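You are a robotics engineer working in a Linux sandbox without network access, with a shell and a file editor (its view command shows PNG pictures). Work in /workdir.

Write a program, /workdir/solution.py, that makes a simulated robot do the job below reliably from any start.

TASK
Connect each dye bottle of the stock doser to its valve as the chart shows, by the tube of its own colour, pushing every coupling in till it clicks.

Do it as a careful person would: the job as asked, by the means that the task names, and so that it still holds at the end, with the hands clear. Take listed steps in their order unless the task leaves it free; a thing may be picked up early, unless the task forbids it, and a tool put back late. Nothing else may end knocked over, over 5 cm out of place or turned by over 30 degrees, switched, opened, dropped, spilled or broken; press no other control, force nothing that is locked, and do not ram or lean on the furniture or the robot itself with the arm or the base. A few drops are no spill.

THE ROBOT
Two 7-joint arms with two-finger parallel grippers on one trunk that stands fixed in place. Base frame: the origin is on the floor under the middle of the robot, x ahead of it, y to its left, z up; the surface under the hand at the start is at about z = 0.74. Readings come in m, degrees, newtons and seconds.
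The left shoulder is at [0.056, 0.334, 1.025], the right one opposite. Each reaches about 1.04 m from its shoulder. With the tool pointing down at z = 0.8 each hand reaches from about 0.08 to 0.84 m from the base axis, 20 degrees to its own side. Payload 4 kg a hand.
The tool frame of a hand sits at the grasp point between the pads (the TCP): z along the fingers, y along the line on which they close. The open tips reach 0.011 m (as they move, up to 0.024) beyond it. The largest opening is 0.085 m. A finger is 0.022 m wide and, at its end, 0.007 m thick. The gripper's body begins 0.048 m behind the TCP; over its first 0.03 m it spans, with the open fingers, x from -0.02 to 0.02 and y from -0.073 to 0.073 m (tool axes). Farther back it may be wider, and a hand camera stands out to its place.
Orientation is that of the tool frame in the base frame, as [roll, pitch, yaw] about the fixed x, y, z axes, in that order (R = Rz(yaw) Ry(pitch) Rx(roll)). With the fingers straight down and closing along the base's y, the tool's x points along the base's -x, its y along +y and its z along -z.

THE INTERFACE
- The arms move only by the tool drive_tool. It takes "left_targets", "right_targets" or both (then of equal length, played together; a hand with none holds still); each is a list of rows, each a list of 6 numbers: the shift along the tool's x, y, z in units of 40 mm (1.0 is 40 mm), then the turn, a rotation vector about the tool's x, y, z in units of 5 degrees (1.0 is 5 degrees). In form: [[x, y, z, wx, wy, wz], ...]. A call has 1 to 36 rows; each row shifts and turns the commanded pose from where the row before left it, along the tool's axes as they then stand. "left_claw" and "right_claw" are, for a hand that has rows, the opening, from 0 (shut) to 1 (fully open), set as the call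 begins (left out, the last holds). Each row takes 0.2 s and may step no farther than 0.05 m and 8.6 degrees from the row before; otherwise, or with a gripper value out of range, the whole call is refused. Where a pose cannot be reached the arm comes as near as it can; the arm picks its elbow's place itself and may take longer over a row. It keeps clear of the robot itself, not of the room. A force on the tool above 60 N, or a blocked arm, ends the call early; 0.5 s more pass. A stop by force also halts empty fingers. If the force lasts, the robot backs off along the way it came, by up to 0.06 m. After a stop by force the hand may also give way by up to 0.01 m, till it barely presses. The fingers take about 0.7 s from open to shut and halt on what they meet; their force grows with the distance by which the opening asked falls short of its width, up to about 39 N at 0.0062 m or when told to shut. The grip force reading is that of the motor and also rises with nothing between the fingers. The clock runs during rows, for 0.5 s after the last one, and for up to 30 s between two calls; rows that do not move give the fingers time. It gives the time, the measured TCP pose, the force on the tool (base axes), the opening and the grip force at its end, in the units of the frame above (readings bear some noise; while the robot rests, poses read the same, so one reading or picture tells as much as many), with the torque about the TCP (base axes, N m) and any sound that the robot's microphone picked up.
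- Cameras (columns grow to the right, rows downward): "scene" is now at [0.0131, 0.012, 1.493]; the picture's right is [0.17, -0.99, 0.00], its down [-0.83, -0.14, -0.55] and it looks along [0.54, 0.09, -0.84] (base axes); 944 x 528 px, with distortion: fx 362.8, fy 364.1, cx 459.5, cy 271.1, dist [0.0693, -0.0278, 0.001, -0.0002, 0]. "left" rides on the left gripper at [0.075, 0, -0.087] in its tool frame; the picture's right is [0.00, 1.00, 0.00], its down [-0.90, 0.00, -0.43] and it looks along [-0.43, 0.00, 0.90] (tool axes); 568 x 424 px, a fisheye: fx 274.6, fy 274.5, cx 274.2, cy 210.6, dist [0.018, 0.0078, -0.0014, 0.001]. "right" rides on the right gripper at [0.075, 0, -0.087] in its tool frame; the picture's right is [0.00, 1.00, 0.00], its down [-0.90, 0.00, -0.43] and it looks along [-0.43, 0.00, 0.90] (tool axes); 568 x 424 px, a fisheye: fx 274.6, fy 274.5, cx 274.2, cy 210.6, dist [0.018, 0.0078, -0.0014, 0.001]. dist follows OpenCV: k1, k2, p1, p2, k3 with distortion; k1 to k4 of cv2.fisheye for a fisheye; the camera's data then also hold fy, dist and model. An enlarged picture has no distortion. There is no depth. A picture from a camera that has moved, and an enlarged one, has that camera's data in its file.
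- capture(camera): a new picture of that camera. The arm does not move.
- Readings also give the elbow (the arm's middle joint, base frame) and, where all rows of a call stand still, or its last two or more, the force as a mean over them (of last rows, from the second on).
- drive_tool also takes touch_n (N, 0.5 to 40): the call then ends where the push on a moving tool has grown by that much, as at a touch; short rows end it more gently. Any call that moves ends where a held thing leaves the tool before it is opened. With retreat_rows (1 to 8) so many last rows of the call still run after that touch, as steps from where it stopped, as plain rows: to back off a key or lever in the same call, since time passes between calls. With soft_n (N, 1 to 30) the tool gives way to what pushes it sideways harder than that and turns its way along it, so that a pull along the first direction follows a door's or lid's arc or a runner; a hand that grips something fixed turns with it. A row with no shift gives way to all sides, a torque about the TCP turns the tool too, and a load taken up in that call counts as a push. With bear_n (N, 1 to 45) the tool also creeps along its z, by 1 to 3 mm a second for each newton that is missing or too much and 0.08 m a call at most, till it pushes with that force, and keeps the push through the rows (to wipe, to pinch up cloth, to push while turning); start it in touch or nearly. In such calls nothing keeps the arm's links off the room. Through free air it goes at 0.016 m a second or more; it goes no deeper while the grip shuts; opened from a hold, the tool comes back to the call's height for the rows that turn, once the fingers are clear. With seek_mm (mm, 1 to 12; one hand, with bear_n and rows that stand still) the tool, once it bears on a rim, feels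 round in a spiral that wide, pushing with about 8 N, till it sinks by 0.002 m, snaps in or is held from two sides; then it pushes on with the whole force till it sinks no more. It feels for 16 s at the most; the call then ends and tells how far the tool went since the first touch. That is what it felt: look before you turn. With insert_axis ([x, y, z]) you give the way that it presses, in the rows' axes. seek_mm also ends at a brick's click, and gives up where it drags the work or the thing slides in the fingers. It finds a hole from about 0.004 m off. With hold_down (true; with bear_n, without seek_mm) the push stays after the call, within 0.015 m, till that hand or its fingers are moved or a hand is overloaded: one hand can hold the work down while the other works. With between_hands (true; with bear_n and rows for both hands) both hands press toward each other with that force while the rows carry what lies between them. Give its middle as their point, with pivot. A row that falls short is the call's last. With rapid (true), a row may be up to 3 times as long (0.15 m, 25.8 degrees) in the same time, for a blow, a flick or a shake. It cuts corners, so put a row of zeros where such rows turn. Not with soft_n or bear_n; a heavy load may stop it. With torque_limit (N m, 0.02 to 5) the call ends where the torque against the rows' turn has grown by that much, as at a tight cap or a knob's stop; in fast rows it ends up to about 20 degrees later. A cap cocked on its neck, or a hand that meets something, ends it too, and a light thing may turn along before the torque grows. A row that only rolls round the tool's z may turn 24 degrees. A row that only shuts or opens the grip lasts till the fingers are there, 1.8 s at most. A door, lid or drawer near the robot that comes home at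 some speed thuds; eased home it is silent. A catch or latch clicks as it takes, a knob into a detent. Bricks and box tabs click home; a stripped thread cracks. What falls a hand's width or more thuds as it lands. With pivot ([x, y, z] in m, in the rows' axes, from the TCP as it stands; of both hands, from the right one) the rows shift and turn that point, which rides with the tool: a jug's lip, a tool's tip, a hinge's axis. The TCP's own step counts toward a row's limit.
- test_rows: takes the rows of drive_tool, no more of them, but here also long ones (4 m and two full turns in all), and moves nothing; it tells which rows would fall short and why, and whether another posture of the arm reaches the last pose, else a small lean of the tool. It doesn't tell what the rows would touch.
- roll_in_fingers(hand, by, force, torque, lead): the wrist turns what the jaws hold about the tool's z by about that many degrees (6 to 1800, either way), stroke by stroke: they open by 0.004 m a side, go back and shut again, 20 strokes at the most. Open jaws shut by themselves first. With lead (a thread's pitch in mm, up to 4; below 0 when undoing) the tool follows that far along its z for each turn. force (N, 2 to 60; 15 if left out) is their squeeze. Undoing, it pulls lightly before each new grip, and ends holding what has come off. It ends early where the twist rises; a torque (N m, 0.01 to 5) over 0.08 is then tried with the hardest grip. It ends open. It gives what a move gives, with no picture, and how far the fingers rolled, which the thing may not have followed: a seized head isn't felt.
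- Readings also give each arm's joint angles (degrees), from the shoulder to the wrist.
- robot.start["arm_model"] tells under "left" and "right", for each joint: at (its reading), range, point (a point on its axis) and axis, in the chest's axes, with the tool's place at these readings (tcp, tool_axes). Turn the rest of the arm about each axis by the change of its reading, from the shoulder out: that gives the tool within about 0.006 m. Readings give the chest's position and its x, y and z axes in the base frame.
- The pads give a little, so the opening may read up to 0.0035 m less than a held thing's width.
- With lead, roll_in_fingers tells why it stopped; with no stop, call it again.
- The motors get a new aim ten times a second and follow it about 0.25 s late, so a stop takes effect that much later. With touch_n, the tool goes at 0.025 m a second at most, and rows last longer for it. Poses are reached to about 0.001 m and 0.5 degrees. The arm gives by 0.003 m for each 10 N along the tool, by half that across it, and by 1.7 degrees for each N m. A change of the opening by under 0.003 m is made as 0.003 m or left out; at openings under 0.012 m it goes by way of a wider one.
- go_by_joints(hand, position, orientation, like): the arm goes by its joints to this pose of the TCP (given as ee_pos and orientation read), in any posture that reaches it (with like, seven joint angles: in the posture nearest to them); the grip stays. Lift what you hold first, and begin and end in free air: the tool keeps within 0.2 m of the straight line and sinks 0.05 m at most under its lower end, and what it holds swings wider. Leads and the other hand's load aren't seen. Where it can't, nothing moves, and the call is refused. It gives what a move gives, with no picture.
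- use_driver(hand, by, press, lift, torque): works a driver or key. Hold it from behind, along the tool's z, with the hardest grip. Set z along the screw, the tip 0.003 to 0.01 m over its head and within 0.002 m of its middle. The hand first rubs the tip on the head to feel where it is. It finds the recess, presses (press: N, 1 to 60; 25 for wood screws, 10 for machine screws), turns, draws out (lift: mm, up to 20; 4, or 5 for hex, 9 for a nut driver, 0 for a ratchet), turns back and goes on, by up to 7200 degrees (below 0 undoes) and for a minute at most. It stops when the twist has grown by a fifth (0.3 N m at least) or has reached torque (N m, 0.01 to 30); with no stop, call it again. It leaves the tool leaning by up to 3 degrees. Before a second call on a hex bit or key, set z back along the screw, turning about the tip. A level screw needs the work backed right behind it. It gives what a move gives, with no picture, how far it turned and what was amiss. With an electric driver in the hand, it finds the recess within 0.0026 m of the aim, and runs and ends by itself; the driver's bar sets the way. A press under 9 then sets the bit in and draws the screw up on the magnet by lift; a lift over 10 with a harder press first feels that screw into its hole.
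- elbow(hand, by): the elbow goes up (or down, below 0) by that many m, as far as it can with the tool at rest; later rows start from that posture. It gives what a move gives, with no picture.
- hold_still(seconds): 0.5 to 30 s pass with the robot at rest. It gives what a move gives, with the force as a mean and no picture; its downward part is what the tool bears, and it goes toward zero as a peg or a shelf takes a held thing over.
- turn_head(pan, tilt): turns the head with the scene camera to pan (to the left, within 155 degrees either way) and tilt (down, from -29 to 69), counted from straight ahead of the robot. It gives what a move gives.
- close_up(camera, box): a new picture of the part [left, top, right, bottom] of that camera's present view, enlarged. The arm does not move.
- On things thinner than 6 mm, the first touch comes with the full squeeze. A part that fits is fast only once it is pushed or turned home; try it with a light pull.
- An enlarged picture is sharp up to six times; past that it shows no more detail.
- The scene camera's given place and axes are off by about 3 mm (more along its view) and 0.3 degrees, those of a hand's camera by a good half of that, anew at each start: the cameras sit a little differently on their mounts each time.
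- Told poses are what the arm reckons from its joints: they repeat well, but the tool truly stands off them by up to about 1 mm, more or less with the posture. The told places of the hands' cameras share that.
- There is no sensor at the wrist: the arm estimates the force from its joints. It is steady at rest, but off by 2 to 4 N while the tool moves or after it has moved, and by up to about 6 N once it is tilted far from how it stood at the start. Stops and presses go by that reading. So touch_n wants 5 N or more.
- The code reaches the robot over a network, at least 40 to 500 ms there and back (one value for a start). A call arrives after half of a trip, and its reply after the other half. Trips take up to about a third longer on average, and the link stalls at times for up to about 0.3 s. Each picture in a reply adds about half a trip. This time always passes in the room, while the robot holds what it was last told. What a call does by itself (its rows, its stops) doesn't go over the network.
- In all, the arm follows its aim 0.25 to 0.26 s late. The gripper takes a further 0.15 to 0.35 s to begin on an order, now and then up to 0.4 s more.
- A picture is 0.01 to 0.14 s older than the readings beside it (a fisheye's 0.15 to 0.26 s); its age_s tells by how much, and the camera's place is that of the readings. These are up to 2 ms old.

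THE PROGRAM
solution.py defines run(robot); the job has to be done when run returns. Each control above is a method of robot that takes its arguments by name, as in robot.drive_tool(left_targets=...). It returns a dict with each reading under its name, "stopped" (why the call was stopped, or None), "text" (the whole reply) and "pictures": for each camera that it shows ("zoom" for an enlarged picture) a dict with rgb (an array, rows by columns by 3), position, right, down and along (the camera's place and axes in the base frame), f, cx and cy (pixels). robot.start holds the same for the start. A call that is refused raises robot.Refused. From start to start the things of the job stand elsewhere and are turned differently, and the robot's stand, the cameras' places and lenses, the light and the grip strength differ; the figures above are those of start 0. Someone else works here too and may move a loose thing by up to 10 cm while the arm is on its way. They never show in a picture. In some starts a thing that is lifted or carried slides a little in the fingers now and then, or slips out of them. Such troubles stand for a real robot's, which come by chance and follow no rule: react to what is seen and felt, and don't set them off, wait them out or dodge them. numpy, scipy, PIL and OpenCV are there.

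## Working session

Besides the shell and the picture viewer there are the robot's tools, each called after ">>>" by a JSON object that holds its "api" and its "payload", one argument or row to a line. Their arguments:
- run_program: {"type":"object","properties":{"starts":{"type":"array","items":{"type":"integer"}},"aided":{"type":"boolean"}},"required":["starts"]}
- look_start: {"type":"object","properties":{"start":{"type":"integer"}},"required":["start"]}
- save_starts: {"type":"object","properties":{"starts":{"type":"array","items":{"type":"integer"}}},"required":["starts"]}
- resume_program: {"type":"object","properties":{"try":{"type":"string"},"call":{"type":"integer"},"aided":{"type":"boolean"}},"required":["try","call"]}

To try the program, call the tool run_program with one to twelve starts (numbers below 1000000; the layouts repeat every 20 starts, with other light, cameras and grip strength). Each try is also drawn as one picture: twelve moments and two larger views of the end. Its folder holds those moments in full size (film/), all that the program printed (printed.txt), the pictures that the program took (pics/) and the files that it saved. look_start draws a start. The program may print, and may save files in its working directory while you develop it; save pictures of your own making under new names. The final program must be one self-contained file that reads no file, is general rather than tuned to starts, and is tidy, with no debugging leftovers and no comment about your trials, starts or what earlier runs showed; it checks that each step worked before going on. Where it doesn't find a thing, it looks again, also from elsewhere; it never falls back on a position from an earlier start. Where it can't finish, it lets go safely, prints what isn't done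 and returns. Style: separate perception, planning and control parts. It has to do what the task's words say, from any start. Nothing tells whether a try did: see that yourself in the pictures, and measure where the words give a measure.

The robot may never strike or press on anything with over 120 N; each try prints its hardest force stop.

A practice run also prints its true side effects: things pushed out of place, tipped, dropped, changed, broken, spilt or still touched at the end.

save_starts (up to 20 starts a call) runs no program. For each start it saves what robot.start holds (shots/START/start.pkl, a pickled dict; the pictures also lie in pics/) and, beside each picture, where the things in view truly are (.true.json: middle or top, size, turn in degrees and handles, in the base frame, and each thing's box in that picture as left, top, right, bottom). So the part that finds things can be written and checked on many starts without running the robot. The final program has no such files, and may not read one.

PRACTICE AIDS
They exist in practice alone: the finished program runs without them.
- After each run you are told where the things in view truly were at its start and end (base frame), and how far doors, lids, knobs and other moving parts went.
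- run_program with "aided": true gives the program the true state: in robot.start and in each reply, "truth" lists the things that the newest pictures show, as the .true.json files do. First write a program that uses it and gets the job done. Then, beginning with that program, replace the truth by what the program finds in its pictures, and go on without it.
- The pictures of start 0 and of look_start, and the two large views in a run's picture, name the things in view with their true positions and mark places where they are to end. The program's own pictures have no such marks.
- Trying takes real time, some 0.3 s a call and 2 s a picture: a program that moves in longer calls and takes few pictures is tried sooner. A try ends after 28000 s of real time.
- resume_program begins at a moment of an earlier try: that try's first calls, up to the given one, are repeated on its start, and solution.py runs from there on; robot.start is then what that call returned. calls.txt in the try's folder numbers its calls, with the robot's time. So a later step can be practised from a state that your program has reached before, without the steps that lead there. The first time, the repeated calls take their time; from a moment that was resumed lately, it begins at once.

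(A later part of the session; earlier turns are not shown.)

```bash
cd /workdir; cat src/c_see.py; cat src/d_see.py; ls src dev sim
```

```text
@dataclass(frozen=True, eq=False)
class Piece:
    """A straight piece of a tube or coupling: its middle, and its heading and dip toward the pin."""
    colour: str
    centre: np.ndarray
    heading: float
    dip: float = 0.0

    def at(self, along, aside=0.0):
        return (self.centre + np.multiply.outer(along, direction(self.heading, self.dip))
                + np.multiply.outer(aside, unit(self.heading + 90)))

    def part(self, along):
        return Piece(self.colour, self.at(along), self.heading, self.dip)

    def local(self, points):
        """How far points lie along its axis and beside it, as seen from above."""
        offset = np.asarray(points)[..., :2] - self.centre[:2]
        return offset @ unit(self.heading)[:2], offset @ unit(self.heading + 90)[:2]


@dataclass(frozen=True, eq=False)
class Coupling(Piece):
    """A coupling, placed by the middle of its body; `score` tells how well it fits the pictures."""
    score: float = 0.0

    @property
    def height(self):
        """How high its lowest point lies above the table."""
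        edges = self.at(np.array([BODY_REAR, BODY_FRONT - 0.003, PIN_TIP]))[:, 2]
        return (edges - (BODY_RADIUS, BODY_RADIUS, PIN_RADIUS)).min() - TABLE_Z

    def covers(self, points, margin):
        """Which points lie, seen from above, on its body or within a margin of it."""
        along, aside = self.local(points)
        return ((along > BODY_REAR - margin) & (along < BODY_FRONT + margin)
                & (np.abs(aside) < BODY_RADIUS + margin))

    def body_beads(self):
        """Its body's skin as the middles of beads that are as thick as a tube."""
        turns = np.radians(np.arange(0.0, 360.0, 30.0))[:, None]
        ring = np.cos(turns) * unit(self.heading + 90) + np.sin(turns) * direction(
            self.heading, self.dip - 90)
        axis = self.at(span(BODY_REAR + TUBE_RADIUS, BODY_FRONT - TUBE_RADIUS, 0.0025))
        return (axis[:, None] + (BODY_RADIUS - TUBE_RADIUS) * ring).reshape(-1, 3)

    def beads(self):
        return np.r_[self.body_beads(), self.at(span(FERRULE_END, PIN_TIP - TUBE_RADIUS, 0.001))]


class TableView:
    """A picture redrawn as seen from straight above, in the plane of the lying couplings' axes.

    `blockers` are sets of points whose hulls hide the table from the camera.
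    """
    LEVEL = TABLE_Z + BODY_RADIUS
    BODY = grid(span(-0.011, 0.014, 0.005), span(-0.0075, 0.0075, 0.00375))
    FLANKS = grid(span(-0.009, 0.009, 0.006), [-0.011, -0.0097, 0.0097, 0.011])
    ENDS = np.r_[grid([0.0195, 0.021], [-0.006, 0.0, 0.006]),
                 grid([-0.0165, -0.018], [-0.007, 0.007]), [(-0.0185, 0.0)] * 2]
    PIN = grid(span(0.023, 0.043, 0.004), [0.0])
    PIN_SIDES = grid(span(0.023, 0.041, 0.003), [-0.003, -0.001, 0.001, 0.003])
    TUBE = grid(span(-0.037, -0.025, 0.004), [-0.001, 0.001])

    def __init__(self, picture, middle, half, step, blockers):
        self.camera = picture.position
        self.step, self.origin = step, np.asarray(middle[:2]) - half
        xs, ys = (np.arange(0, 2 * extent, step) for extent in np.broadcast_to(half, 2))
        self.points = (grid(xs, ys, [self.LEVEL]) + (*self.origin, 0)).reshape(len(xs), len(ys), 3)
        pixels = picture.project(self.points)
        self.rgb = sample(picture.rgb, pixels)
        white = local_white(self.rgb, int(0.044 / step))
        self.ratio = self.rgb / white
        self.valid = picture.contains(pixels) & ~self._hidden(blockers)
        lit = white.max(-1) > 0.3 * np.median(white.max(-1)[self.valid])
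        self.dyes = {colour: share * (self.valid & lit)
                     for colour, share in dye_maps(self.ratio).items()}
        self.tint = np.clip(sum(self.dyes.values()), 0, 1)
        grey = self.blurred(self.ratio.mean(-1), 0.0005)
        self.slopes = np.dstack([cv2.Sobel(grey, cv2.CV_32F, *way) / (8000 * step)
                                 for way in ((0, 1), (1, 0))])

    def _hidden(self, blockers):
        hidden = np.zeros(self.rgb.shape[:2], np.uint8)
        for points in blockers:
            lowered = np.minimum(points, (np.inf, np.inf, self.camera[2] - 0.02))
            outline = self.cells(self.flat(lowered))
            cv2.fillConvexPoly(hidden, cv2.convexHull(np.int32(outline)), 1)
        return cv2.dilate(hidden, np.ones((int(0.008 / self.step) | 1,) * 2, np.uint8)) > 0

    def blurred(self, image, radius):
        return cv2.GaussianBlur(image, (0, 0), radius / self.step)

    def flat(self, points):
        """Where the camera's rays through these points pass the view's plane."""
        rays = points - self.camera
        return self.camera + rays * (self.LEVEL - self.camera[2]) / rays[..., 2:]

    def cells(self, points):
        return ((np.asarray(points)[..., :2] - self.origin) / self.step)[..., ::-1]

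    def warp(self, corner, step):
        """The affine map to the view's cells from those of a level grid with this corner."""
        first, second = self.cells(self.flat(np.array([corner, corner + (step, step, 0)])))
        return np.c_[np.diag(second - first), first]

    def read(self, image, points):
        return sample(np.asarray(image, np.float32), self.cells(points))

    def fit(self, colour, poses):
        """How well poses (x, y, z, heading, dip) fit a coupling of this colour."""
        centre, left, reach = poses[:, :3], unit(poses[:, 3] + 90), 0.01
        middle = self.cells(self.flat(centre))
        frame = np.float32(np.stack([(self.cells(self.flat(centre + reach * way)) - middle) / reach
                                     for way in (direction(poses[:, 3], poses[:, 4]), left)]
                                    + [middle], 1))

        def values(image, model):
            return sample(image, np.float32(np.c_[model, np.ones(len(model))]) @ frame)

        dye = self.dyes[colour]
        sideways = values(self.slopes, self.PIN_SIDES) @ np.float32(left[:, :2, None])
        streaks = np.abs(np.median(sideways.reshape(len(poses), -1, 4), 1)).mean(1)
        return (values(dye, self.BODY).mean(1) - 0.45 * values(dye, self.FLANKS).mean(1)
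                - 0.45 * values(dye, self.ENDS).mean(1) + 0.3 * values(dye, self.TUBE).mean(1)
                - 0.2 * values(self.tint, self.PIN).mean(1) + 0.25 * np.minimum(streaks / 0.08, 1))

    def couplings(self, colour, count, least=0.8):
        """Up to `count` couplings of a colour, taken to lie flat on the table, best first."""
        stride = max(1, round(0.002 / self.step))
        filled = self.blurred(self.dyes[colour], 0.004)[::stride, ::stride].ravel()
        order = np.argsort(-filled)[:min(1500, (filled > 0.6).sum())]
        if not len(order) or not count:
            return []
        places = self.points[::stride, ::stride].reshape(-1, 3)[order]
        turns = grid(np.arange(-180.0, 180.0, 10.0), [0.0])
        poses = np.c_[np.repeat(places, len(turns), 0), np.tile(turns, (len(places), 1))]
        values, found = self.fit(colour, poses), []
        while len(found) < count and values.max() > least - 0.2:
            first = np.argmax(values)
            pose, value = climb(partial(self.fit, colour), poses[first], (0.001, 0.001, 0, 3, 0), 3)
            coupling = Coupling(colour, pose[:3], wrap(pose[3]), 0.0, value)
            values[first] = values[coupling.covers(poses, 0.006)] = 0
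            if value > least:
                found.append(coupling)
        return found

    def trace(self, coupling):
        """Points 5 mm apart along the tube that leaves a coupling, as far as it can be followed."""
        dye = self.blurred(self.dyes[coupling.colour], 0.0012)
        others = np.float32(self.tint - self.dyes[coupling.colour] > 0.5)
        bends, strides = grid(span(-36, 36, 3), span(-24, 24, 12)).T, span(0.004, 0.02, 0.004)
        point = self.flat(coupling.at(FERRULE_END - 0.005))
        heading, path, unseen = coupling.heading + 180, [point], 0
        while len(path) * 0.005 < TUBE_LENGTH - 0.01 and unseen < 6:
            ways = heading + bends[0][:, None] + bends[1][:, None] * (strides - 0.004) / 0.016
            probes = point + np.cumsum(0.004 * unit(ways), 1)
            fit = (self.read(dye, probes) + 0.3 * self.read(others, probes)).mean(1)
            heading += bends[0][np.argmax(fit - 0.003 * np.abs(bends[0])
                                          - 0.002 * np.abs(bends[1]))]
            point = point + 0.005 * unit(heading)
            unseen = 0 if self.read(dye, point) > 0.3 else unseen + 1
            path.append(point)
        return np.array(path[:max(len(path) - unseen, 1)])

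    def tubes(self, couplings):
        """The mask of the tubes, without these couplings' bodies and the shadows beside things."""
        tinted = sum(self.dyes[colour] for colour in COLOURS if colour != "black") > 0.5
        smooth = self.blurred(self.ratio, 0.0007)
        dark = (self.dyes["black"] > 0.9) & (smooth[..., 2] > 1.01 * smooth[..., 0])
        dark &= ~ndimage.binary_dilation(tinted, iterations=round(0.002 / self.step))
        mask = ndimage.binary_opening(tinted | dark, np.ones((round(0.002 / self.step),) * 2))
        for coupling in couplings:
            mask &= ~coupling.covers(self.points, 0.004)
        return mask


class CloseView:
    """A patch of the table, seen from several sides, so that heights can be told."""
    HALF, STEP = 0.07, 0.001
    HEIGHTS = TABLE_Z + span(-0.0035, 0.0645, 0.002)

    def __init__(self, views, middle):
        self.views, self.middle = views, middle
        self.couplings = [found for colour in COLOURS for found in self._couplings(colour)]
        self.tubes = self._tubes()

    def _fit(self, colour, poses):
        return np.mean([view.fit(colour, poses) for view in self.views], 0)

    def _raised(self, guess, camera):
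        """A coupling moved along a camera's ray to where all the views agree best."""
        fit = partial(self._fit, guess.colour)
        ray = (camera - guess.centre) / (camera[2] - guess.centre[2])
        trials = grid(span(-0.02, 0.05, 0.002), guess.heading + span(-9, 9, 3), span(-30, 30, 10))
        poses = np.c_[guess.centre + trials[:, :1] * ray, trials[:, 1:]]
        pose, value = climb(fit, poses[np.argmax(fit(poses))], (0.0006, 0.0006, 0.0012, 1.5, 4), 3)
        return Coupling(guess.colour, pose[:3], wrap(pose[3]), pose[4], value)

    def _settled(self, coupling):
        """A coupling that nearly lies on the table, set down on it."""
        level = replace(coupling, dip=coupling.dip if abs(coupling.dip) > 4 else 0.0)
        if not -0.007 < level.height < 0.003:
            return coupling
        start = (*(level.centre - level.height * UP), level.heading, level.dip)
        pose, _ = climb(partial(self._fit, level.colour), start, (0.0005, 0.0005, 0, 1, 0), 2)
        return replace(level, centre=pose[:3], heading=wrap(pose[3]))

    def _couplings(self, colour):
        found = []
        for view in self.views:
            for guess in view.couplings(colour, 2, 0.65):
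                if any(other.covers(guess.centre + other.centre - view.flat(other.centre), -0.003)
                       and abs(wrap(other.heading - guess.heading)) < 15 for other in found):
                    continue
                found.append(self._raised(guess, view.camera))
        best = []
        for find in sorted(found, key=lambda item: -item.score):
            if find.score > 0.75 and not any(other.covers(find.centre, 0.005) for other in best):
                best.append(find)
        return [self._settled(coupling) for coupling in best[:2]]

    def _ridges(self, view):
        """For each colour: a view's tube middles, where it may miss tubes, and miss low ones."""
        blind = np.zeros((len(COLOURS), *view.valid.shape), np.uint8)
        for coupling in self.couplings:
            outline = cv2.convexHull(np.int32(view.cells(view.flat(coupling.body_beads()))))
            for colour in (coupling.colour, "black"):
                cv2.polylines(blind[COLOURS.index(colour)], [outline], True, 1,
                              round(0.007 / view.step))
            cv2.fillConvexPoly(blind[COLOURS.index(coupling.colour)], outline, 1)
        blind = np.dstack(blind | ~view.valid)
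        ridges = view.blurred(np.dstack([view.dyes[colour] for colour in COLOURS]) * (1 - blind),
                              0.002)
        crossed = ramp(ridges.sum(-1, keepdims=True) - ridges, 0.1, 0.4)
        return [ridges] + [np.maximum(ridges, 0.4 * np.maximum(crossed, unseen))
                           for unseen in (blind, blind.max(-1, keepdims=True))]

    def _tubes(self):
        """For each colour, points on its tubes' middle lines that the views agree on."""
        count = round(2 * self.HALF / self.STEP)
        corners = np.c_[np.tile(self.middle[:2] - self.HALF, (len(self.HEIGHTS), 1)), self.HEIGHTS]
        warps = {view: [view.warp(corner, self.STEP) for corner in corners] for view in self.views}

        def spread(view, image):
            return np.array([cv2.warpAffine(image, warp, (count, count),
                                            flags=cv2.INTER_LINEAR | cv2.WARP_INVERSE_MAP)
                             for warp in warps[view]])

        def best_on_ray(view):
            return spread(view, np.max([cv2.warpAffine(layer, warp, view.valid.shape[::-1])
                                        for layer, warp in zip(agreed, warps[view])], 0))

        shown, possible, if_low = np.swapaxes([[spread(view, image) for image in self._ridges(view)]
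                                               for view in self.views], 0, 1)
        low = self.HEIGHTS < TABLE_Z + 2 * BODY_RADIUS
        possible[:, low] = if_low[:, low]
        agreed = possible.mean(0) * ((shown > 0.42).sum(0) >= 2) * (possible.min(0) > 0.3)
        peaks = ((agreed > 0) & (agreed > 0.97 * ndimage.maximum_filter(agreed, (11, 3, 3, 1)))
                 & (np.sum([agreed > 0.95 * best_on_ray(view) for view in self.views], 0) >= 2))
        layer, row, column, colour = np.nonzero(peaks)
        points = corners[layer] + self.STEP * np.c_[row, column, 0 * row]
        points[points[:, 2] < TABLE_Z + 0.0035, 2] = TABLE_Z + TUBE_RADIUS
        return {name: points[(colour == index) & (layer > 0)] for index, name in enumerate(COLOURS)}

    def coupling_like(self, seen):
        """The coupling that was seen from afar, or None."""
        same = [found for found in self.couplings if found.colour == seen.colour
                and level_distance(found.centre, seen.centre) < 0.03
                and abs(wrap(found.heading - seen.heading)) < 35]
        return min(same, key=lambda found: level_distance(found.centre, seen.centre), default=None)

    def pieces_like(self, seen, reach):
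        """Straight pieces of tube within reach of a piece that run the same way."""
        cloud, pieces = self.tubes[seen.colour], []
        for point in cloud[level_distance(cloud, seen.centre) < reach]:
            around = cloud[np.linalg.norm(cloud - point, axis=1) < 0.012]
            centre = around.mean(0)
            if len(around) < 12 or any(np.linalg.norm(centre - piece.centre) < 0.007
                                       for piece in pieces):
                continue
            _, spread, (way, *_) = np.linalg.svd(around - centre, full_matrices=False)
            way *= np.sign(way @ unit(seen.heading))
            if spread[1] < 0.35 * spread[0] and way @ unit(seen.heading) > 0.75:
                pieces.append(Piece(seen.colour, centre, heading_of(way),
                                    -np.degrees(np.arcsin(way[2]))))
        return pieces

    def beads(self, piece, own):
        """All that lies round a piece, but for its own line of tube and its `own` coupling."""
        parts = [*self.tubes.items(),
                 *((other.colour, other.beads()) for other in self.couplings if other is not own)]
        way, beads = direction(piece.heading, piece.dip), []
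        for colour, points in parts:
            offset = points - piece.centre
            along = offset @ way
            apart = np.linalg.norm((offset - np.outer(along, way)) * (1, 1, 0.6), axis=1)
            beads.append(points[(colour != piece.colour) | (apart > 0.004 + 0.1 * np.abs(along))])
        beads = np.concatenate(beads)
        return beads[level_distance(beads, piece.centre) < 0.045]


@dataclass(frozen=True)
class Scene:
    """What lies on the table: loose couplings, plugged ones by slot, and the tubes from each."""
    view: TableView
    loose: list
    plugged: dict
    traces: dict

    def ends(self, colour):
        return [end for end in self.traces if end.colour == colour]

    def partner(self, piece):
        return next((end for end in self.ends(piece.colour) if end is not piece), None)


def doser_blockers(doser, plugged):
    return [doser.corners(box) for box in (*DOSER_BOXES, *map(plug_box, plugged))]


def table_view(picture, doser, plugged, hands):
    """The table before the doser, as far as the doser and the hands don't hide it."""
    return TableView(picture, doser.world((-0.04, 0.2, 0)), np.array([0.32, 0.47]), 0.001,
                     hands + doser_blockers(doser, plugged))


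def read_scene(views, doser, dyes):
    """The scene with these dyes in the sockets; each colour comes from the view that shows most."""
    plugged = {slot: Coupling(dye, doser.socket(slot, BODY_FRONT), doser.heading)
               for slot, dye in dyes.items()}
    traces = {}
    for colour in COLOURS:
        finds = {view: view.couplings(colour, 2 - list(dyes.values()).count(colour))
                 for view in views}
        best = max(finds, key=lambda view: len(finds[view]))
        traces.update({end: best.trace(end) for end in finds[best]})
    loose = list(traces)
    traces.update({end: views[0].trace(end) for end in plugged.values()})
    return Scene(views[0], loose, plugged, traces)


def camera_aside(picture, pose):
    """How far beside its told place a hand camera stands, from the symmetry of the fingers."""
    step = 0.0002
    across, along = span(-0.045, 0.045, step), span(-0.004, FINGER_TIP, step)
    patch = picture.colours(pose.world(grid([PAD_HALF_WIDTH], across, along)))
    patch = np.log(patch.max(-1) + 10).reshape(len(across), -1)
    slope = np.clip(ndimage.gaussian_filter(patch, 1.5, order=(1, 0)), -0.05, 0.05)
    middle, reach = len(across) // 2, int(0.038 / step)
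    shifts = np.arange(-30, 31)
    windows = [slope[middle + shift - reach:middle + shift + reach + 1] for shift in shifts]
    return -step * shifts[np.argmin([(window * window[::-1]).sum() for window in windows])]


def read_hold(picture, pose, hold, colour):
    """How far a held coupling lies ahead of where it is thought to be, and how far its pin dips.

    Three edges cross its middle line: tube to ferrule, ferrule to body, and body to pin.
    The third value tells how clear the faintest of them is.
    """
    edges = np.array([(-0.022, TUBE_RADIUS), (-0.014, FERRULE_RADIUS), (0.0132, 0.0075)])
    level = Rotation.from_euler("y", -hold.lean, degrees=True).as_matrix() * (-1, 1, -1)

    def points(along, aside, up):
        return pose.world(hold.offset + np.stack([along, aside, up], -1) @ level)

    line = picture.project(points(*grid(span(-0.045, 0.045, 0.0001), span(-0.0012, 0.0012, 0.0004),
                                        [0.005]).T)).reshape(-1, 7, 2)
    rgb = np.log(sample(picture.rgb, line).mean(1) + 12)
    grey = rgb.min(-1) - (colour != "black") * rgb.max(-1)
    slope = ndimage.gaussian_filter1d(grey, 4, order=1) * 10
    ahead, dip = grid(span(-0.012, 0.012, 0.0002), np.radians(span(-24, 24, 1))).T[..., None]
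    along = ahead + edges[:, 0] * np.cos(dip) + edges[:, 1] * np.sin(dip)
    up = edges[:, 1] * np.cos(dip) - edges[:, 0] * np.sin(dip)
    steps = np.interp(picture.project(points(along, 0 * up, up))[..., 1], line[:, 3, 1], slope)
    steps *= (1, -1, 1)
    best = np.argmax(np.tanh(steps / 0.6).sum(1))
    return ahead[best, 0], np.degrees(dip[best, 0]), steps[best].min()


dev:
base.py
brief.py
build.sh
calls.py
debug_tail.py
ld.py
lib_all.py
looks.py
meas.py
montage.py
resume.py
sheet.py
slips.py
t_all.py
t_black.py
t_cal.py
t_close.py
t_coup.py
t_cross.py
t_doser.py
t_grasp.py
t_hold.py
t_hold2.py
t_lay.py
t_plan.py
t_scene.py
tile.py
tri.py

sim:
MUJOCO_LOG.TXT
cal.py
l20.py
show.py
strat.py
tubes.py

src:
a_head.py
b_see.py
c_see.py
d_see.py
e_plan.py
f_ctl.py
g_job.py
```

```bash
cd /workdir; python dev/brief.py '018_*'; cat dev/build.sh; cat dev/resume.py; cat dev/debug_tail.py 2>/dev/null | head -120
```

```text
== 018_start1 t=742 | 1#16 blaV r DOSER([0.62,0.011,0.812],-83.0) p17 | 2#58 blaB r DOSER([0.62,0.011,0.812],-84.0) p17 | 3#99 yelV r DOSER([0.621,0.011,0.812],-84.0) p18 DOSER([0.62,0.011,0.812],-84.0) | 4#140 yelB l DOSER([0.621,0.011,0.812],-84.0) DOSER([0.62,0.011,0.812],-84.0) DOSER([0.621,0.011,0.812],-84.0) p15 | 5#180 bluV l pin1.5 !left arm was stopped: stopped in !left arm was stopped: stopped in !left arm was stopped: stopped in | 6#204 bluV l body1.2 p18 | 7#251 bluB l pin1.5 !left arm was stopped: stopped in !left arm was stopped: stopped in laid | 8#276 bluB l !left arm was stopped: stopped in !left arm was stopped: stopped in laid | 9#299 drawblu l tube2.1 !left arm was stopped: stopped in !left arm was stopped: stopped in laid | 10#323 bluB l DOSER([0.622,0.012,0.812],-84.0) p15 | 11#367 redV r pin1.9 laid | 12#391 redV r body1.2 DOSER([0.624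,0.011,0.812],-84.0) DOSER([0.625,0.011,0.812],-83.0) DOSER([0.627,0.011,0.812],-83.0) DOSER([0.628,0.011,0.812],-82.0) DOSER([0.629,0.011,0.812],-82.0) p21 REGRIP DOSER([0.63,0.011,0.812],-82.0) DOSER([0.631,0.011,0.812],-82.0) DOSER([0.632,0.011,0.812],-81.0) p22 REGRIP DOSER([0.633,0.011,0.812],-81.0) DOSER([0.634,0.011,0.812],-81.0) DOSER([0.635,0.011,0.812],-81.0) p26 REGRIP p27 REGRIP | 13#490 redB l !red slid in fingers !red slid in laid THUD | 14#515 redB NONE
    Not done: the red tube at its bottle, the red tube at its valve.
== 018_start3 t=1162 | 1#17 blaV r body1.3 p20 | 2#57 blaB r p18 | 3#99 yelV r pin2.4 laid | 4#122 yelV r p19 | 5#166 yelB l p18 | 6#209 bluV l(via) laid | 7#231 bluV l(via) body2.5 laid | 8#255 bluV l(via) body1.0 laid | 9#278 bluV r p19 | 10#321 bluB r !there is no room for at blue tub | 11#336 bluB r !there is no room for at blue tub | 12#351 bluB r !there is no room for at blue tub | 13#366 redV l(via) laid | 14#388 redV r p16 <s15: 6+1> | 15#438 bluB r !there is no room for at blue tub <s16: 6+1> | 16#461 bluB r !there is no room for at blue tub <s17: 6+1> | 17#484 findred r tube2.1 laid <s18: 6+1> | 18#514 bluB r pin10. !landed on something beside blue !landed on something beside blue <s19: 6+1> | 19#541 findred r tube2.1 laid <s20: 6+1> | 20#571 bluB r body10. !right arm was stopped: stopped i !right arm was stopped: stopped i !right arm was stopped: stopped i <s21: 6+1> | 21#604 findred r tube2.1 laid <s22: 6+1> | 22#634 bluB r pin6.6 !landed on something beside blue !landed on something beside blue DOSER([0.527,-0.283,0.83],-70.0) DOSER([0.421,-0.377,0.812],-60.0) DOSER([0.413,-0.39,0.81],-56.0) DOSER([0.397,-0.418,0.809],-47.0) | 23#653 redB r(via) DOSER([0.395,-0.419,0.809],-47.0) !right arm was stopped: stopped i | 24#659 redB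 l DOSER([0.394,-0.419,0.809],-46.0) DOSER([0.421,-0.453,0.809],-44.0) DOSER([0.429,-0.459,0.809],-45.0) DOSER([0.431,-0.46,0.809],-45.0) !red is not where it was seen DOSER([0.433,-0.459,0.809],-46.0) | 25#676 drawred r DOSER([0.434,-0.458,0.81],-47.0) DOSER([0.466,-0.481,0.81],-50.0) !right hand did not reach its goa DOSER([0.485,-0.491,0.812],-52.0) | 26#692 drawblu r DOSER([0.5,-0.479,0.823],-52.0) DOSER([0.518,-0.462,0.829],-51.0) DOSER([0.5,-0.489,0.815],-51.0) !right arm was stopped: stopped i DOSER([0.497,-0.492,0.812],-51.0)
    Not done: the red tube at its bottle, the blue tube at its bottle.
== 018_start4 t=907 | 1#17 blaV r p20 | 2#57 blaB r pin2.0 laid | 3#79 blaB r p25 | 4#119 yelV r SEEK p22 | 5#155 yelB r p19 | 6#196 bluV r p19 | 7#239 bluB l !did not shut cleanly on blue tub !did not shut cleanly on blue tub | 8#258 bluB r tube2.4 laid | 9#281 bluB r pin2.0 laid | 10#304 bluB l SEEK p29 REGRIP DOSER([0.652,-0.047,0.812],-75.0) DOSER([0.654,-0.046,0.812],-76.0) DOSER([0.656,-0.046,0.812],-76.0) p26 REGRIP p13 REGRIP p11 | 11#389 redV r pin2.1 laid | 12#414 redV r SEEK p19 | 13#453 redB l !there is no room for at red tube | 14#467 redB l !there is no room for at red tube | 15#483 drawred l tube2.1 laid | 16#505 redB l SEEK DOSER([0.657,-0.045,0.812],-76.0) DOSER([0.658,-0.045,0.812],-77.0) p20
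    All four tubes are connected.
== 018_start5 t=672 | 1#16 blaV r p17 | 2#56 blaB l body1.1 p21 | 3#98 yelV r p20 | 4#138 yelB l p19 | 5#178 bluV l p17 | 6#221 bluB l DOSER([0.565,0.069,0.812],-92.0) p21 | 7#264 redV l pin2.0 laid | 8#286 redV l p15 | 9#329 redB l !left hand did not reach its goal !left hand did not reach its goal laid THUD | 10#354 redB l p19
    All four tubes are connected.
== 018_start7 t=613 | 1#16 blaV r p22 | 2#56 blaB r DOSER([0.579,-0.123,0.812],-96.0) p21 | 3#97 yelV r pin2.0 !did not shut cleanly on yellow t !did not shut cleanly on yellow t | 4#116 yelV r pin1.8 laid | 5#138 yelV r p24 | 6#180 yelB r p20 | 7#225 bluV r p19 | 8#267 bluB l pin2.1 laid | 9#289 bluB l DOSER([0.58,-0.123,0.812],-97.0) p23 | 10#332 redV r p19 | 11#373 redB l p17
    All four tubes are connected.
== 018_start10 t=623 | 1#16 blaV r SEEK p26 | 2#53 blaB r SEEK p28 REGRIP p18 REGRIP p10 | 3#119 yelV r p19 | 4#159 yelB l DOSER([0.621,-0.121,0.812],-98.0) p21 | 5#200 bluV r body1.3 DOSER([0.622,-0.121,0.812],-98.0) DOSER([0.623,-0.122,0.812],-97.0) DOSER([0.624,-0.122,0.812],-97.0) DOSER([0.626,-0.122,0.812],-97.0) DOSER([0.626,-0.123,0.812],-96.0) DOSER([0.627,-0.123,0.812],-96.0) DOSER([0.628,-0.123,0.812],-96.0) DOSER([0.63,-0.123,0.812],-96.0) p20 REGRIP DOSER([0.63,-0.123,0.812],-95.0) DOSER([0.631,-0.123,0.812],-95.0) DOSER([0.632,-0.124,0.812],-95.0) p20 REGRIP DOSER([0.633,-0.124,0.812],-95.0) DOSER([0.634,-0.124,0.812],-94.0) p21 REGRIP DOSER([0.635,-0.124,0.812],-94.0) p22 REGRIP <s6: 5+2> | 6#306 bluB l p19 | 7#346 redV r SEEK DOSER([0.636,-0.124,0.812],-94.0) p18 | 8#387 redB l p19
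    Not done: the blue tube at its valve.
== 018_start11 t=555 | 1#16 blaV r p20 | 2#56 blaB r p18 | 3#97 yelV r pin1.9 laid | 4#120 yelV r p23 | 5#162 yelB l p18 | 6#202 bluV l p19 | 7#246 bluB l p16 | 8#287 redV r tube2.3 laid THUD | 9#309 redV r p18 | 10#349 redB l p14
    All four tubes are connected.
== 018_start13 t=628 | 1#16 blaV r body1.4 p16 | 2#56 blaB r p17 | 3#96 yelV r p17 | 4#136 yelB r p22 | 5#180 bluV l(via) laid | 6#202 bluV r DOSER([0.637,-0.088,0.812],-101.0) DOSER([0.638,-0.088,0.812],-101.0) DOSER([0.638,-0.088,0.812],-100.0) p22 | 7#245 bluB l p20 | 8#288 redV r body1.4 p17 | 9#330 redB l p18
    All four tubes are connected.
== 018_start15 t=1046 | 1#16 blaV r p27 REGRIP p17 | 2#71 blaB r p18 | 3#112 yelV r p20 | 4#151 yelB r p22 | 5#192 bluV l(via) !there is no room for at blue tub | 6#206 bluV l(via) pin1.9 laid | 7#229 bluV r pin1.8 laid | 8#251 bluV l(via) !there is no room for at blue tub | 9#265 bluV r body1.0 !blue slid in fingers !blue slid in laid | 10#290 drawblu NONE | 10#290 bluV NONE | 10#291 bluV r pin1.9 laid | 11#313 drawblu NONE | 11#313 bluV NONE | 11#314 bluV r p18 | 12#352 bluB NONE | 12#353 drawblu NONE | 12#356 redV l(via) DOSER([0.72,-0.099,0.812],-86.0) !there is no room for at red tube | 13#369 bluB NONE | 13#370 drawblu NONE | 13#371 redV r p21 | 14#410 bluB NONE | 14#411 drawblu r !there is no room for at blue tub | 15#424 bluB NONE | 15#425 redB l !there is no room for at red tube | 16#438 bluB NONE | 16#439 redB l tube3.2 laid | 17#460 bluB NONE | 17#461 drawblu r tube4.3 laid DOSER([0.526,-0.264,0.818],-44.0) DOSER([0.527,-0.264,0.818],-44.0) | 18#483 bluB r DOSER([0.519,-0.272,0.812],-44.0) !blue is not where it was seen | 19#497 bluB r !right arm was stopped: stopped i !right arm was stopped: stopped i !right arm was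 stopped: stopped i | 20#520 bluB r !right arm was stopped: stopped i !right arm was stopped: stopped i !right arm was stopped: stopped i | 21#543 bluB r !right arm was stopped: stopped i !right arm was stopped: stopped i !right arm was stopped: stopped i | 22#566 redB r !there is no room for at red tube | 23#588 bluB r !right arm was stopped: stopped i !right arm was stopped: stopped i !right arm was stopped: stopped i | 24#612 drawred r tube2.7 laid | 25#641 redB r !right arm was stopped: stopped i !right arm was stopped: stopped i !right arm was stopped: stopped i | 26#667 bluB r !right arm was stopped: stopped i !right arm was stopped: stopped i !right arm was stopped: stopped i
    Not done: the red tube at its bottle, the blue tube at its bottle.
== 018_start17 t=607 | 1#16 blaV r p23 | 2#55 blaB r p23 | 3#93 yelV r SEEK p18 | 4#129 yelB l tube2.2 laid | 5#151 yelB l SEEK DOSER([0.698,-0.092,0.812],-88.0) p22 | 6#189 bluV l(via) laid | 7#211 bluV r body2.2 DOSER([0.699,-0.092,0.812],-88.0) p18 | 8#251 bluB l SEEK DOSER([0.7,-0.092,0.812],-88.0) p27 | 9#293 redV r DOSER([0.701,-0.092,0.812],-88.0) p19 | 10#333 redB l pin1.5 laid | 11#355 redB l !red slid in fingers !red slid in laid THUD | 12#380 redB NONE
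    Not done: the red tube at its bottle.
== 018_start18 t=573 | 1#16 blaV r p20 | 2#57 blaB r p16 | 3#98 yelV r p20 | 4#139 yelB r p18 | 5#180 bluV r p23 | 6#224 bluB l pin2.3 laid | 7#247 bluB r pin1.7 laid | 8#272 bluB r p25 | 9#316 redV r p15 | 10#355 redB l p17
    All four tubes are connected.
== 018_start19 t=688 | 1#17 blaV r pin1.9 laid | 2#39 blaV r body1.0 p17 | 3#78 blaB r p21 | 4#120 yelV r pin2.1 laid | 5#142 yelV r p19 | 6#181 yelB r(via) laid | 7#204 yelB l DOSER([0.753,-0.04,0.812],-94.0) p27 | 8#248 bluV l(via) pin1.5 laid | 9#270 bluV r p18 | 10#310 bluB l p21 | 11#351 redV r tube2.7 laid | 12#375 redV r p16 | 13#417 redB l p18
    All four tubes are connected.
#!/bin/bash
cd /workdir
if [ "$1" = final ]; then cat src/*.py > solution.py; else cat src/*.py dev/debug_tail.py > solution.py; fi
python -m py_compile solution.py && (python -m pyflakes solution.py 2>/dev/null | grep -v '_P' ); wc -l solution.py
# usage: resume.py RUN N ; appends to solution.py the job's state at the start of the do() that began after call N
import sys,pickle,base64
d=f'/workdir/runs/{sys.argv[1]}'; S=pickle.load(open(d+'/states.pkl','rb')); st,LOG=pickle.load(open(d+'/log.pkl','rb'))
n=int(sys.argv[2]); assert n in S, sorted(S)
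blob=base64.b64encode(pickle.dumps((S[n],{k:st[k] for k in ('arm_model','chest position','chest axes')}))).decode()
open('/workdir/solution.py','a').write(f'''
import base64 as _b
_S, _ST = _pk.loads(_b.b64decode("{blob}"))
_init = Reach.__init__
Reach.__init__ = lambda s, start, hand: _init(s, _ST, hand)
def _resume(self):
    _P.n = {n}; _P.start.update(_ST)
    self.doser = Doser(*_S['doser']); self.links = _S['links']; self.plugged = _S['plugged']; self.clicked = _S['clicked']; self.table = _S['table']
    self.eyes.offsets = _S['offsets']; self.setbacks = _S['setbacks']; self.failed_grasps = _S['failed']
    self.arms.rest(); self.arms.headings = {{h: parking(h).heading for h in SIDES}}
    self.eyes.overview = self.eyes.look('scene')
    self.survey()
    for _ in range(int({sys.argv[3] if len(sys.argv)>3 else 26})):
        if not self.missing() or not self.work():
            return
        self.survey()
Job.run = _resume
''')
print('resume at call',n)


# ---------------- development only ----------------
import pickle as _pk, traceback as _tb, time as _time
_LOG = []
class _Proxy:
    def __init__(s, robot):
        s._r = robot; s.start = robot.start; s.Refused = robot.Refused; s.n = 0; s.truth = []; s._d = None
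    def __getattr__(s, name):
        def call(**kw):
            try:
                r = getattr(s._r, name)(**kw)
            except s.Refused as e:
                _LOG.append((name, kw, e.args)); print('REFUSED', name, e); raise
            s.n += 1
            q = {k: v for k, v in r.items() if k != 'pictures'}
            q['pictures'] = {c: {k: v for k, v in p.items() if k != 'rgb'} for c, p in (r.get('pictures') or {}).items()}
            _LOG.append((name, kw, q))
            if r.get('truth'):
                s.truth = r['truth']
                for t in s.truth:
                    if t['name'] == 'stock doser' and (t['centre'], t['yaw']) != getattr(s, '_d', None):
                        s._d = t['centre'], t['yaw']; _note(f'  #{s.n} doser truth {s._d}')
            if name in ('drive_tool', 'go_by_joints'):
                ex = [l for l in r['text'].split('\n') if not l.startswith(('left', 'right', 'chest', 'head', 'time'))]
                if ex or r['stopped']: _note(f'  #{s.n} t={r["time_s"]} {r["stopped"]} {ex}')
            return r
        return call
_NOTES = []
def _note(t): _NOTES.append(t)
def _fmt(x):
    if isinstance(x, Piece): return f'{x.colour}({x.centre[0]:.3f},{x.centre[1]:.3f},{x.centre[2]:.4f},{x.heading:.0f},{x.dip:.0f},s{getattr(x,"score",0):.2f})'
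    if isinstance(x, Grasp): return f'G(r{x.handle.radius*1e3:.1f},d{(FINGER_TIP-x.pose.local(x.handle.piece.centre)[2])*1e3:.1f},l{x.pose.lean:.0f},r{x.pose.roll:.0f},o{x.opening*1e3:.0f},c{x.cost:.2f})'
    if isinstance(x, Hold): return f'H({x.offset[0]*1e3:.1f},{x.offset[2]*1e3:.1f},{x.lean:.1f})'
    if isinstance(x, Pose): return f'P({x.position[0]:.4f},{x.position[1]:.4f},{x.position[2]:.4f},{x.heading:.1f},{x.lean:.1f})'
    if isinstance(x, list) and x and isinstance(x[0], Grasp): return f'{len(x)}x' + _fmt(x[0])
    if isinstance(x, (list, tuple)): return '[' + ' '.join(map(_fmt, x)) + ']'
    if isinstance(x, Picture): return 'pic'
    if isinstance(x, CloseView): return 'close'
    if isinstance(x, Step): return f'<{x.key[-1]} {_fmt(x.piece)} {x.slot}>'
    if isinstance(x, Doser): return f'D({x.x:.4f},{x.y:.4f},{x.heading:.2f})'
    if isinstance(x, np.ndarray): return str(np.round(x, 4))
    if isinstance(x, float): return f'{x:.4g}'
    return str(x)
def _trace(cls, name, after=None):
    f = getattr(cls, name)
    def g(self, *a, **k):
        n0 = _P.n
        if name == 'do':
            _STATES[n0] = dict(doser=(self.doser.x, self.doser.y, self.doser.heading), links=self.links, plugged=dict(self.plugged), clicked=set(self.clicked), table=self.table, offsets={k: v.copy() for k, v in self.eyes.offsets.items()}, setbacks=Counter(self.setbacks), failed=list(self.failed_grasps))
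        try:
            r = f(self, *a, **k)
        except Trouble as e:
            _note(f'#{n0}-{_P.n} {name}{_fmt(a)} TROUBLE {e} ' + (after(self, a, None) if after else '')); raise
        _note(f'#{n0}-{_P.n} {name}{_fmt(a)} -> {_fmt(r)} ' + (after(self, a, r) if after else ''))
        return r
    setattr(cls, name, g)
_STATES = {}
def _err(c):
    T = [t for t in _P.truth if t['name'] == c.colour + ' coupling']
    if not T: return ''
    t = min(T, key=lambda t: level_distance(t['centre'], c.at(0.0115))); e = (c.at(0.0115) - t['centre']) * 1e3
    return f'err({e@unit(c.heading):.1f},{e@unit(c.heading+90):.1f},{e[2]:.1f},tilt{t["tilt"]:.0f},dip{c.dip:.0f})'
def _hand(self, a, r):
    h = a[0]; R = self.arms.reading
    return f'{_fmt(self.arms.pose(h))} w{R[h+"_width"]} g{R[h+"_grip_force"]} F{R[h+"_contact_force"]} t{R["time_s"]}'
def _holderr(self, a, r):
    if not r: return ''
    P = self.arms.pose(a[0]); f = lambda H: _err(Piece(a[2], P.world(H.offset), P.heading, H.lean - P.lean))
    return f'geo {f(a[1])} new {f(r[1])} read {_fmt(read_hold(r[0], P, a[1], a[2]))}'
def _pushes(self, a, r):
    out = []; u = unit(a[1].heading)
    for n, kw, q in _LOG[::-1]:
        if 'pivot' not in kw: break
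        out.append(-(np.array(q[a[0] + '_contact_force']) - a[3]) @ u)
    return f'n{len(out)} peak{max(out):.0f} gap{1e3*gap_at(a[1], self.arms.pose(a[0]), a[2]):.1f} clicks{self.arms.clicks}'
for _n, _a in dict(
        find_doser=lambda s, a, r: _fmt(s.doser),
        measure_doser=lambda s, a, r: _fmt(s.doser) + _fmt(list(s.eyes.offsets.values())) + str([(t["centre"], t["yaw"]) for t in _P.truth if t["name"] == "stock doser"]),
        survey=lambda s, a, r: f'plugged {sorted(s.scene.plugged)} ' + ' '.join(_fmt(c) + f'L{len(s.scene.traces[c])}' for c in s.scene.loose) if s.scene else '',
        choose_grasp=None, check_hold=_holderr, push_home=_pushes, do=None, look_closely=None,
        choose_hand=None, pick=lambda s, a, r: _hand(s, a, r) + ' ' + _err(a[2]), carry=_hand, lay_down=_hand, plug_in=_hand, enter=_hand, regrip=_hand, let_go=_hand).items():
    if hasattr(Job, _n): _trace(Job, _n, _a)
_run = run
def run(robot):
    global _P
    _P = _Proxy(robot); t = _time.process_time()
    try:
        _run(_P)
    except Exception:
        _tb.print_exc(); print('CRASH')
    finally:
        _note(f'cpu {_time.process_time()-t:.0f}')
        if type(robot).__name__ != 'Replay':
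            _pk.dump(({k: v for k, v in robot.start.items() if k != 'pictures'}, _LOG), open('log.pkl', 'wb'))
            _pk.dump(_STATES, open('states.pkl', 'wb'))
            open('notes.txt', 'w').write('\n'.join(_NOTES) + '\n')
```

```bash
cd /workdir; cat dev/calls.py; grep -n '' runs/018_start10/notes.txt | awk -F'#' '{split($2,a,/[- ]/); if (a[1]>=200 && a[1]<=306) print}' | cut -c1-330
```

```text
# usage: calls.py RUN FROM TO ; the calls in brief
import sys,pickle,numpy as np
LOG=[x for x in pickle.load(open(f'/workdir/runs/{sys.argv[1]}/log.pkl','rb'))[1] if isinstance(x[2],dict)]
for i in range(int(sys.argv[2]),int(sys.argv[3])+1):
    n,kw,q=LOG[i-1]
    if n=='test_rows': print(i,n[:4],q['text'][:110].replace('\n',' ')); continue
    if n not in('drive_tool','go_by_joints'): continue
    h='left' if 'left_targets' in kw or kw.get('hand')=='left' else 'right'
    o={k.split('_')[-1]:(round(v,2) if isinstance(v,float) else v) for k,v in kw.items() if 'targets' not in k and k not in('pivot','like','insert_axis','position','orientation','hand')}
    print(i,n[:2],h[0],len(kw.get(h+'_targets',[])),o or '',q[h+'_ee_pos'],[round(v) for v in q[h+'_orientation']],[round(v) for v in q[h+'_contact_force']],q[h+'_width'],' '.join(l[:70] for l in q['text'].split('\n') if not l.startswith(('left','right','chest','head','time'))))
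64:#200-211 look_closely[right blue(0.386,0.084,0.7485,90,0,s1.43) -270] -> close 
65:#211-212 choose_grasp[right <plug blue(0.386,0.084,0.7485,90,0,s1.43) -0.2095> 286xG(r8.5,d3.0,l7,r12,o23,c1.32)] -> G(r8.5,d3.0,l7,r12,o23,c1.32) 
66:#212-216 pick[right G(r8.5,d3.0,l7,r12,o23,c1.32) blue(0.386,0.082,0.7485,90,0,s1.49) blue(0.386,0.084,0.7485,90,0,s1.43)] -> H(-0.5,20.9,7.1) P(0.3896,0.0788,0.7688,-269.9,7.1) w0.0168 g37.3 F[-0.3, 1.9, 0.5] t326.1 err(-1.6,0.5,0.5,tilt90,dip0)
67:#216-219 carry[right P(0.4581,-0.3104,0.7937,-7.4,7.1)] -> None P(0.4574,-0.3109,0.7934,-7.1,7.0) w0.0172 g36.7 F[0.7, 1.6, 0.6] t348.4
68:#219-221 check_hold[right H(-0.5,20.9,7.1) blue] -> [pic H(-1.1,21.0,6.1)] geo err(-2.0,0.1,0.1,tilt90,dip0) new err(-1.4,0.1,0.3,tilt90,dip-1) read [0.0012 -2 0.4531]
69:#222-223 enter[right D(0.5581,-0.1122,-7.42) -0.2095 H(-1.1,21.0,6.1)] -> True P(0.4925,-0.3149,0.7945,-7.3,5.6) w0.0168 g36.7 F[-3.9, 4.5, 0.8] t353.6
70:  #234 doser truth ([0.622, -0.121, 0.812], -98.0)
71:  #235 doser truth ([0.623, -0.122, 0.812], -97.0)
72:  #237 doser truth ([0.624, -0.122, 0.812], -97.0)
73:  #239 doser truth ([0.626, -0.122, 0.812], -97.0)
74:  #240 doser truth ([0.626, -0.123, 0.812], -96.0)
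75:  #241 doser truth ([0.627, -0.123, 0.812], -96.0)
76:  #242 doser truth ([0.628, -0.123, 0.812], -96.0)
77:  #243 doser truth ([0.63, -0.123, 0.812], -96.0)
78:#223-244 push_home[right D(0.5581,-0.1122,-7.42) H(-1.1,21.0,6.1) [-1.8  0.  -0.2]] -> None n21 peak20 gap-38.4 clicks4
79:#244-246 check_hold[right H(-1.1,21.0,6.1) blue] -> [pic H(-1.0,21.0,5.1)] geo err(-1.0,0.4,0.2,tilt90,dip1) new err(-1.1,0.4,0.4,tilt90,dip-0) read [-0.0002 -2 0.6379]
80:#244-249 regrip[right D(0.5581,-0.1122,-7.42) -0.2095 H(-1.1,21.0,6.1) blue] -> H(-2.0,18.9,12.0) P(0.5123,-0.3196,0.7955,-8.2,12.9) w0.0168 g37.1 F[0.3, -5.7, 3.7] t379.3
81:  #256 doser truth ([0.63, -0.123, 0.812], -95.0)
82:  #257 doser truth ([0.631, -0.123, 0.812], -95.0)
83:  #258 doser truth ([0.632, -0.124, 0.812], -95.0)
84:#249-259 push_home[right D(0.5581,-0.1122,-7.42) H(-2.0,18.9,12.0) [-1.8  0.  -0.2]] -> None n10 peak20 gap-37.2 clicks4
85:#259-261 check_hold[right H(-2.0,18.9,12.0) blue] -> [pic H(1.4,18.2,15.0)] geo err(-4.4,0.3,5.4,tilt89,dip-0) new err(-7.8,0.3,4.8,tilt89,dip3) read [-0.0034 3 0.5222]
86:#259-264 regrip[right D(0.5581,-0.1122,-7.42) -0.2095 H(-2.0,18.9,12.0) blue] -> H(-2.0,18.9,12.0) P(0.5142,-0.3211,0.7960,-8.0,12.9) w0.0168 g36.4 F[0.1, -8.0, 2.5] t394.6
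87:  #272 doser truth ([0.633, -0.124, 0.812], -95.0)
88:  #273 doser truth ([0.634, -0.124, 0.812], -94.0)
89:#264-274 push_home[right D(0.5581,-0.1122,-7.42) H(-2.0,18.9,12.0) [-1.8  0.  -0.2]] -> None n10 peak21 gap-38.8 clicks4
90:#274-276 check_hold[right H(-2.0,18.9,12.0) blue] -> [pic H(-1.1,18.7,13.5)] geo err(-6.7,-0.6,5.9,tilt89,dip0) new err(-7.6,-0.6,5.6,tilt89,dip2) read [-0.0018 3 0.4446]
91:#274-279 regrip[right D(0.5581,-0.1122,-7.42) -0.2095 H(-2.0,18.9,12.0) blue] -> H(-2.0,18.9,12.0) P(0.5129,-0.3214,0.7937,-8.2,12.5) w0.0168 g37.1 F[-1.7, -4.5, 2.3] t409.9
92:  #288 doser truth ([0.635, -0.124, 0.812], -94.0)
93:#279-289 push_home[right D(0.5581,-0.1122,-7.42) H(-2.0,18.9,12.0) [-1.8  0.  -0.2]] -> None n10 peak22 gap-38.0 clicks4
94:#289-291 check_hold[right H(-2.0,18.9,12.0) blue] -> [pic H(-7.8,20.2,13.0)] geo err(-11.7,-0.1,3.5,tilt90,dip-0) new err(-5.7,-0.1,3.3,tilt90,dip1) read [0.006 1 0.2864]
95:#289-294 regrip[right D(0.5581,-0.1122,-7.42) -0.2095 H(-2.0,18.9,12.0) blue] -> H(-2.0,18.9,12.0) P(0.5133,-0.3218,0.7952,-8.4,12.8) w0.0165 g36.3 F[-1.4, -5.6, 1.7] t425.2
96:#216-295 plug_in[right blue -0.2095 H(-0.5,20.9,7.1)] -> None P(0.5133,-0.3217,0.7953,-8.1,12.8) w0.0271 g0.0 F[-0.3, 2.9, 0.4] t426.9
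97:#200-295 do[<plug blue(0.386,0.084,0.7485,90,0,s1.43) -0.2095> right -270 True] -> None 
98:#296-305 survey[] -> None plugged [-0.2095, -0.1135, -0.0655, 0.054, 0.158] red(0.356,-0.002,0.7485,98,0,s1.48)L104 blue(0.386,0.029,0.7485,98,0,s1.45)L77
99:#305-306 choose_hand[<plug blue(0.386,0.029,0.7485,98,0,s1.45) 0.106>] -> [left 98.5 True] 
100:#306-316 look_closely[left blue(0.386,0.029,0.7485,98,0,s1.45) 98.5] -> close 
109:#306-343 do[<plug blue(0.386,0.029,0.7485,98,0,s1.45) 0.106> left 98.5 True] -> None 
```

```bash
cd /workdir; python dev/calls.py 018_start10 214 262 | cut -c1-260
```

```text
214 dr r 1  [0.3936, 0.0769, 0.7895] [168, 7, -91] [-1, 2, 0] 0.0231 
215 dr r 8 {'n': 7} [0.3895, 0.079, 0.7692] [168, 7, -91] [0, 2, 2] 0.0231 
216 dr r 2 {'claw': 0.0} [0.3896, 0.0788, 0.7688] [168, 7, -91] [0, 2, 0] 0.0168 
217 dr r 24 {'n': 14} [0.4167, -0.0745, 0.8348] [172, 7, 13] [-2, 2, 1] 0.0168 
218 dr r 24 {'n': 14} [0.4481, -0.2521, 0.8342] [178, 7, 132] [-2, 4, 0] 0.0172 
219 dr r 10 {'n': 14} [0.4574, -0.3109, 0.7934] [180, 7, 173] [1, 2, 1] 0.0172 
222 dr r 2  [0.4733, -0.3115, 0.793] [180, 6, 172] [-2, 0, 0] 0.0168 
223 dr r 10 {'n': 10} [0.4925, -0.3149, 0.7945] [180, 6, 173] [-4, 4, 1] 0.0168 
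224 dr r 1  [0.4941, -0.315, 0.7946] [180, 6, 173] [-5, 4, 1] 0.0168 
225 dr r 1  [0.4955, -0.3151, 0.7944] [180, 6, 173] [-6, 4, 2] 0.0168 
226 dr r 1  [0.4958, -0.3152, 0.7945] [180, 6, 173] [-8, 3, 2] 0.0168 
227 dr r 1  [0.4966, -0.3151, 0.7947] [-180, 5, 173] [-11, 3, 2] 0.0168 
228 dr r 1  [0.4997, -0.3153, 0.7945] [180, 6, 172] [-7, 2, 0] 0.0168 
229 dr r 1  [0.5017, -0.3156, 0.7945] [180, 6, 172] [-6, 2, 0] 0.0168 
230 dr r 1  [0.5021, -0.3157, 0.7946] [-180, 6, 172] [-9, 2, 1] 0.0168 
231 dr r 1  [0.5021, -0.3156, 0.7947] [-180, 6, 172] [-14, 3, 2] 0.0168 
232 dr r 1  [0.5023, -0.3153, 0.7946] [-180, 6, 172] [-17, 3, 4] 0.0168 
233 dr r 1  [0.5024, -0.3154, 0.7947] [-180, 5, 172] [-21, 4, 3] 0.0168 
234 dr r 1  [0.5028, -0.3156, 0.7949] [-180, 5, 172] [-21, 2, 2] 0.0168 
235 dr r 1  [0.506, -0.3165, 0.7944] [-180, 5, 172] [-19, 2, 0] 0.0168 
236 dr r 1  [0.5074, -0.317, 0.7943] [-180, 5, 172] [-20, 2, -2] 0.0168 
237 dr r 1  [0.5102, -0.3179, 0.7943] [-180, 5, 172] [-18, 2, -2] 0.0168 
238 dr r 1  [0.5102, -0.3179, 0.7944] [-179, 5, 172] [-22, 1, 0] 0.0168 
239 dr r 1  [0.513, -0.3188, 0.7942] [-179, 5, 172] [-20, 1, -1] 0.0168 
240 dr r 1  [0.515, -0.3193, 0.7941] [-180, 5, 172] [-19, 2, -2] 0.0168 
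241 dr r 1  [0.5166, -0.3197, 0.794] [-179, 5, 172] [-22, 0, 1] 0.0168 
242 dr r 1  [0.5187, -0.3203, 0.7941] [-179, 5, 172] [-22, 0, 0] 0.0168 
243 dr r 1  [0.5217, -0.3214, 0.7942] [-180, 5, 173] [-19, 0, -1] 0.0168 
244 dr r 1  [0.5217, -0.3215, 0.7942] [-180, 5, 173] [-6, -2, -5] 0.0168 
247 dr r 2 {'claw': 0.32} [0.5216, -0.3217, 0.7942] [-180, 5, 173] [0, 2, 2] 0.0264 
248 dr r 5 {'n': 10} [0.5137, -0.3154, 0.7956] [180, 13, 172] [4, 0, 0] 0.0267 
249 dr r 2 {'claw': 0.0} [0.5123, -0.3196, 0.7955] [-179, 13, 172] [0, -6, 4] 0.0168 
250 dr r 1  [0.5123, -0.3196, 0.7956] [-179, 13, 172] [-5, -4, 5] 0.0168 
251 dr r 1  [0.5124, -0.3197, 0.7956] [-179, 13, 172] [-6, -3, 3] 0.0168 
252 dr r 1  [0.5125, -0.3198, 0.7957] [-179, 12, 172] [-10, -3, 4] 0.0168 
253 dr r 1  [0.5126, -0.3198, 0.7958] [-180, 12, 172] [-13, -2, 3] 0.0168 
254 dr r 1  [0.5126, -0.3198, 0.7957] [-180, 12, 172] [-16, 0, 2] 0.0168 
255 dr r 1  [0.5126, -0.3198, 0.7958] [-180, 12, 172] [-19, 0, 3] 0.0168 
256 dr r 1  [0.5137, -0.3203, 0.7961] [-180, 12, 172] [-21, 1, 2] 0.0168 
257 dr r 1  [0.5153, -0.3208, 0.7962] [-180, 12, 172] [-22, 0, 2] 0.0168 
258 dr r 1  [0.5175, -0.3218, 0.7965] [-180, 12, 172] [-20, 1, -1] 0.0168 
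259 dr r 1  [0.5175, -0.3218, 0.7965] [-180, 12, 172] [-8, -2, -3] 0.0168 
262 dr r 2 {'claw': 0.32} [0.5174, -0.3219, 0.7965] [-180, 12, 172] [0, 2, 1] 0.0264 
```

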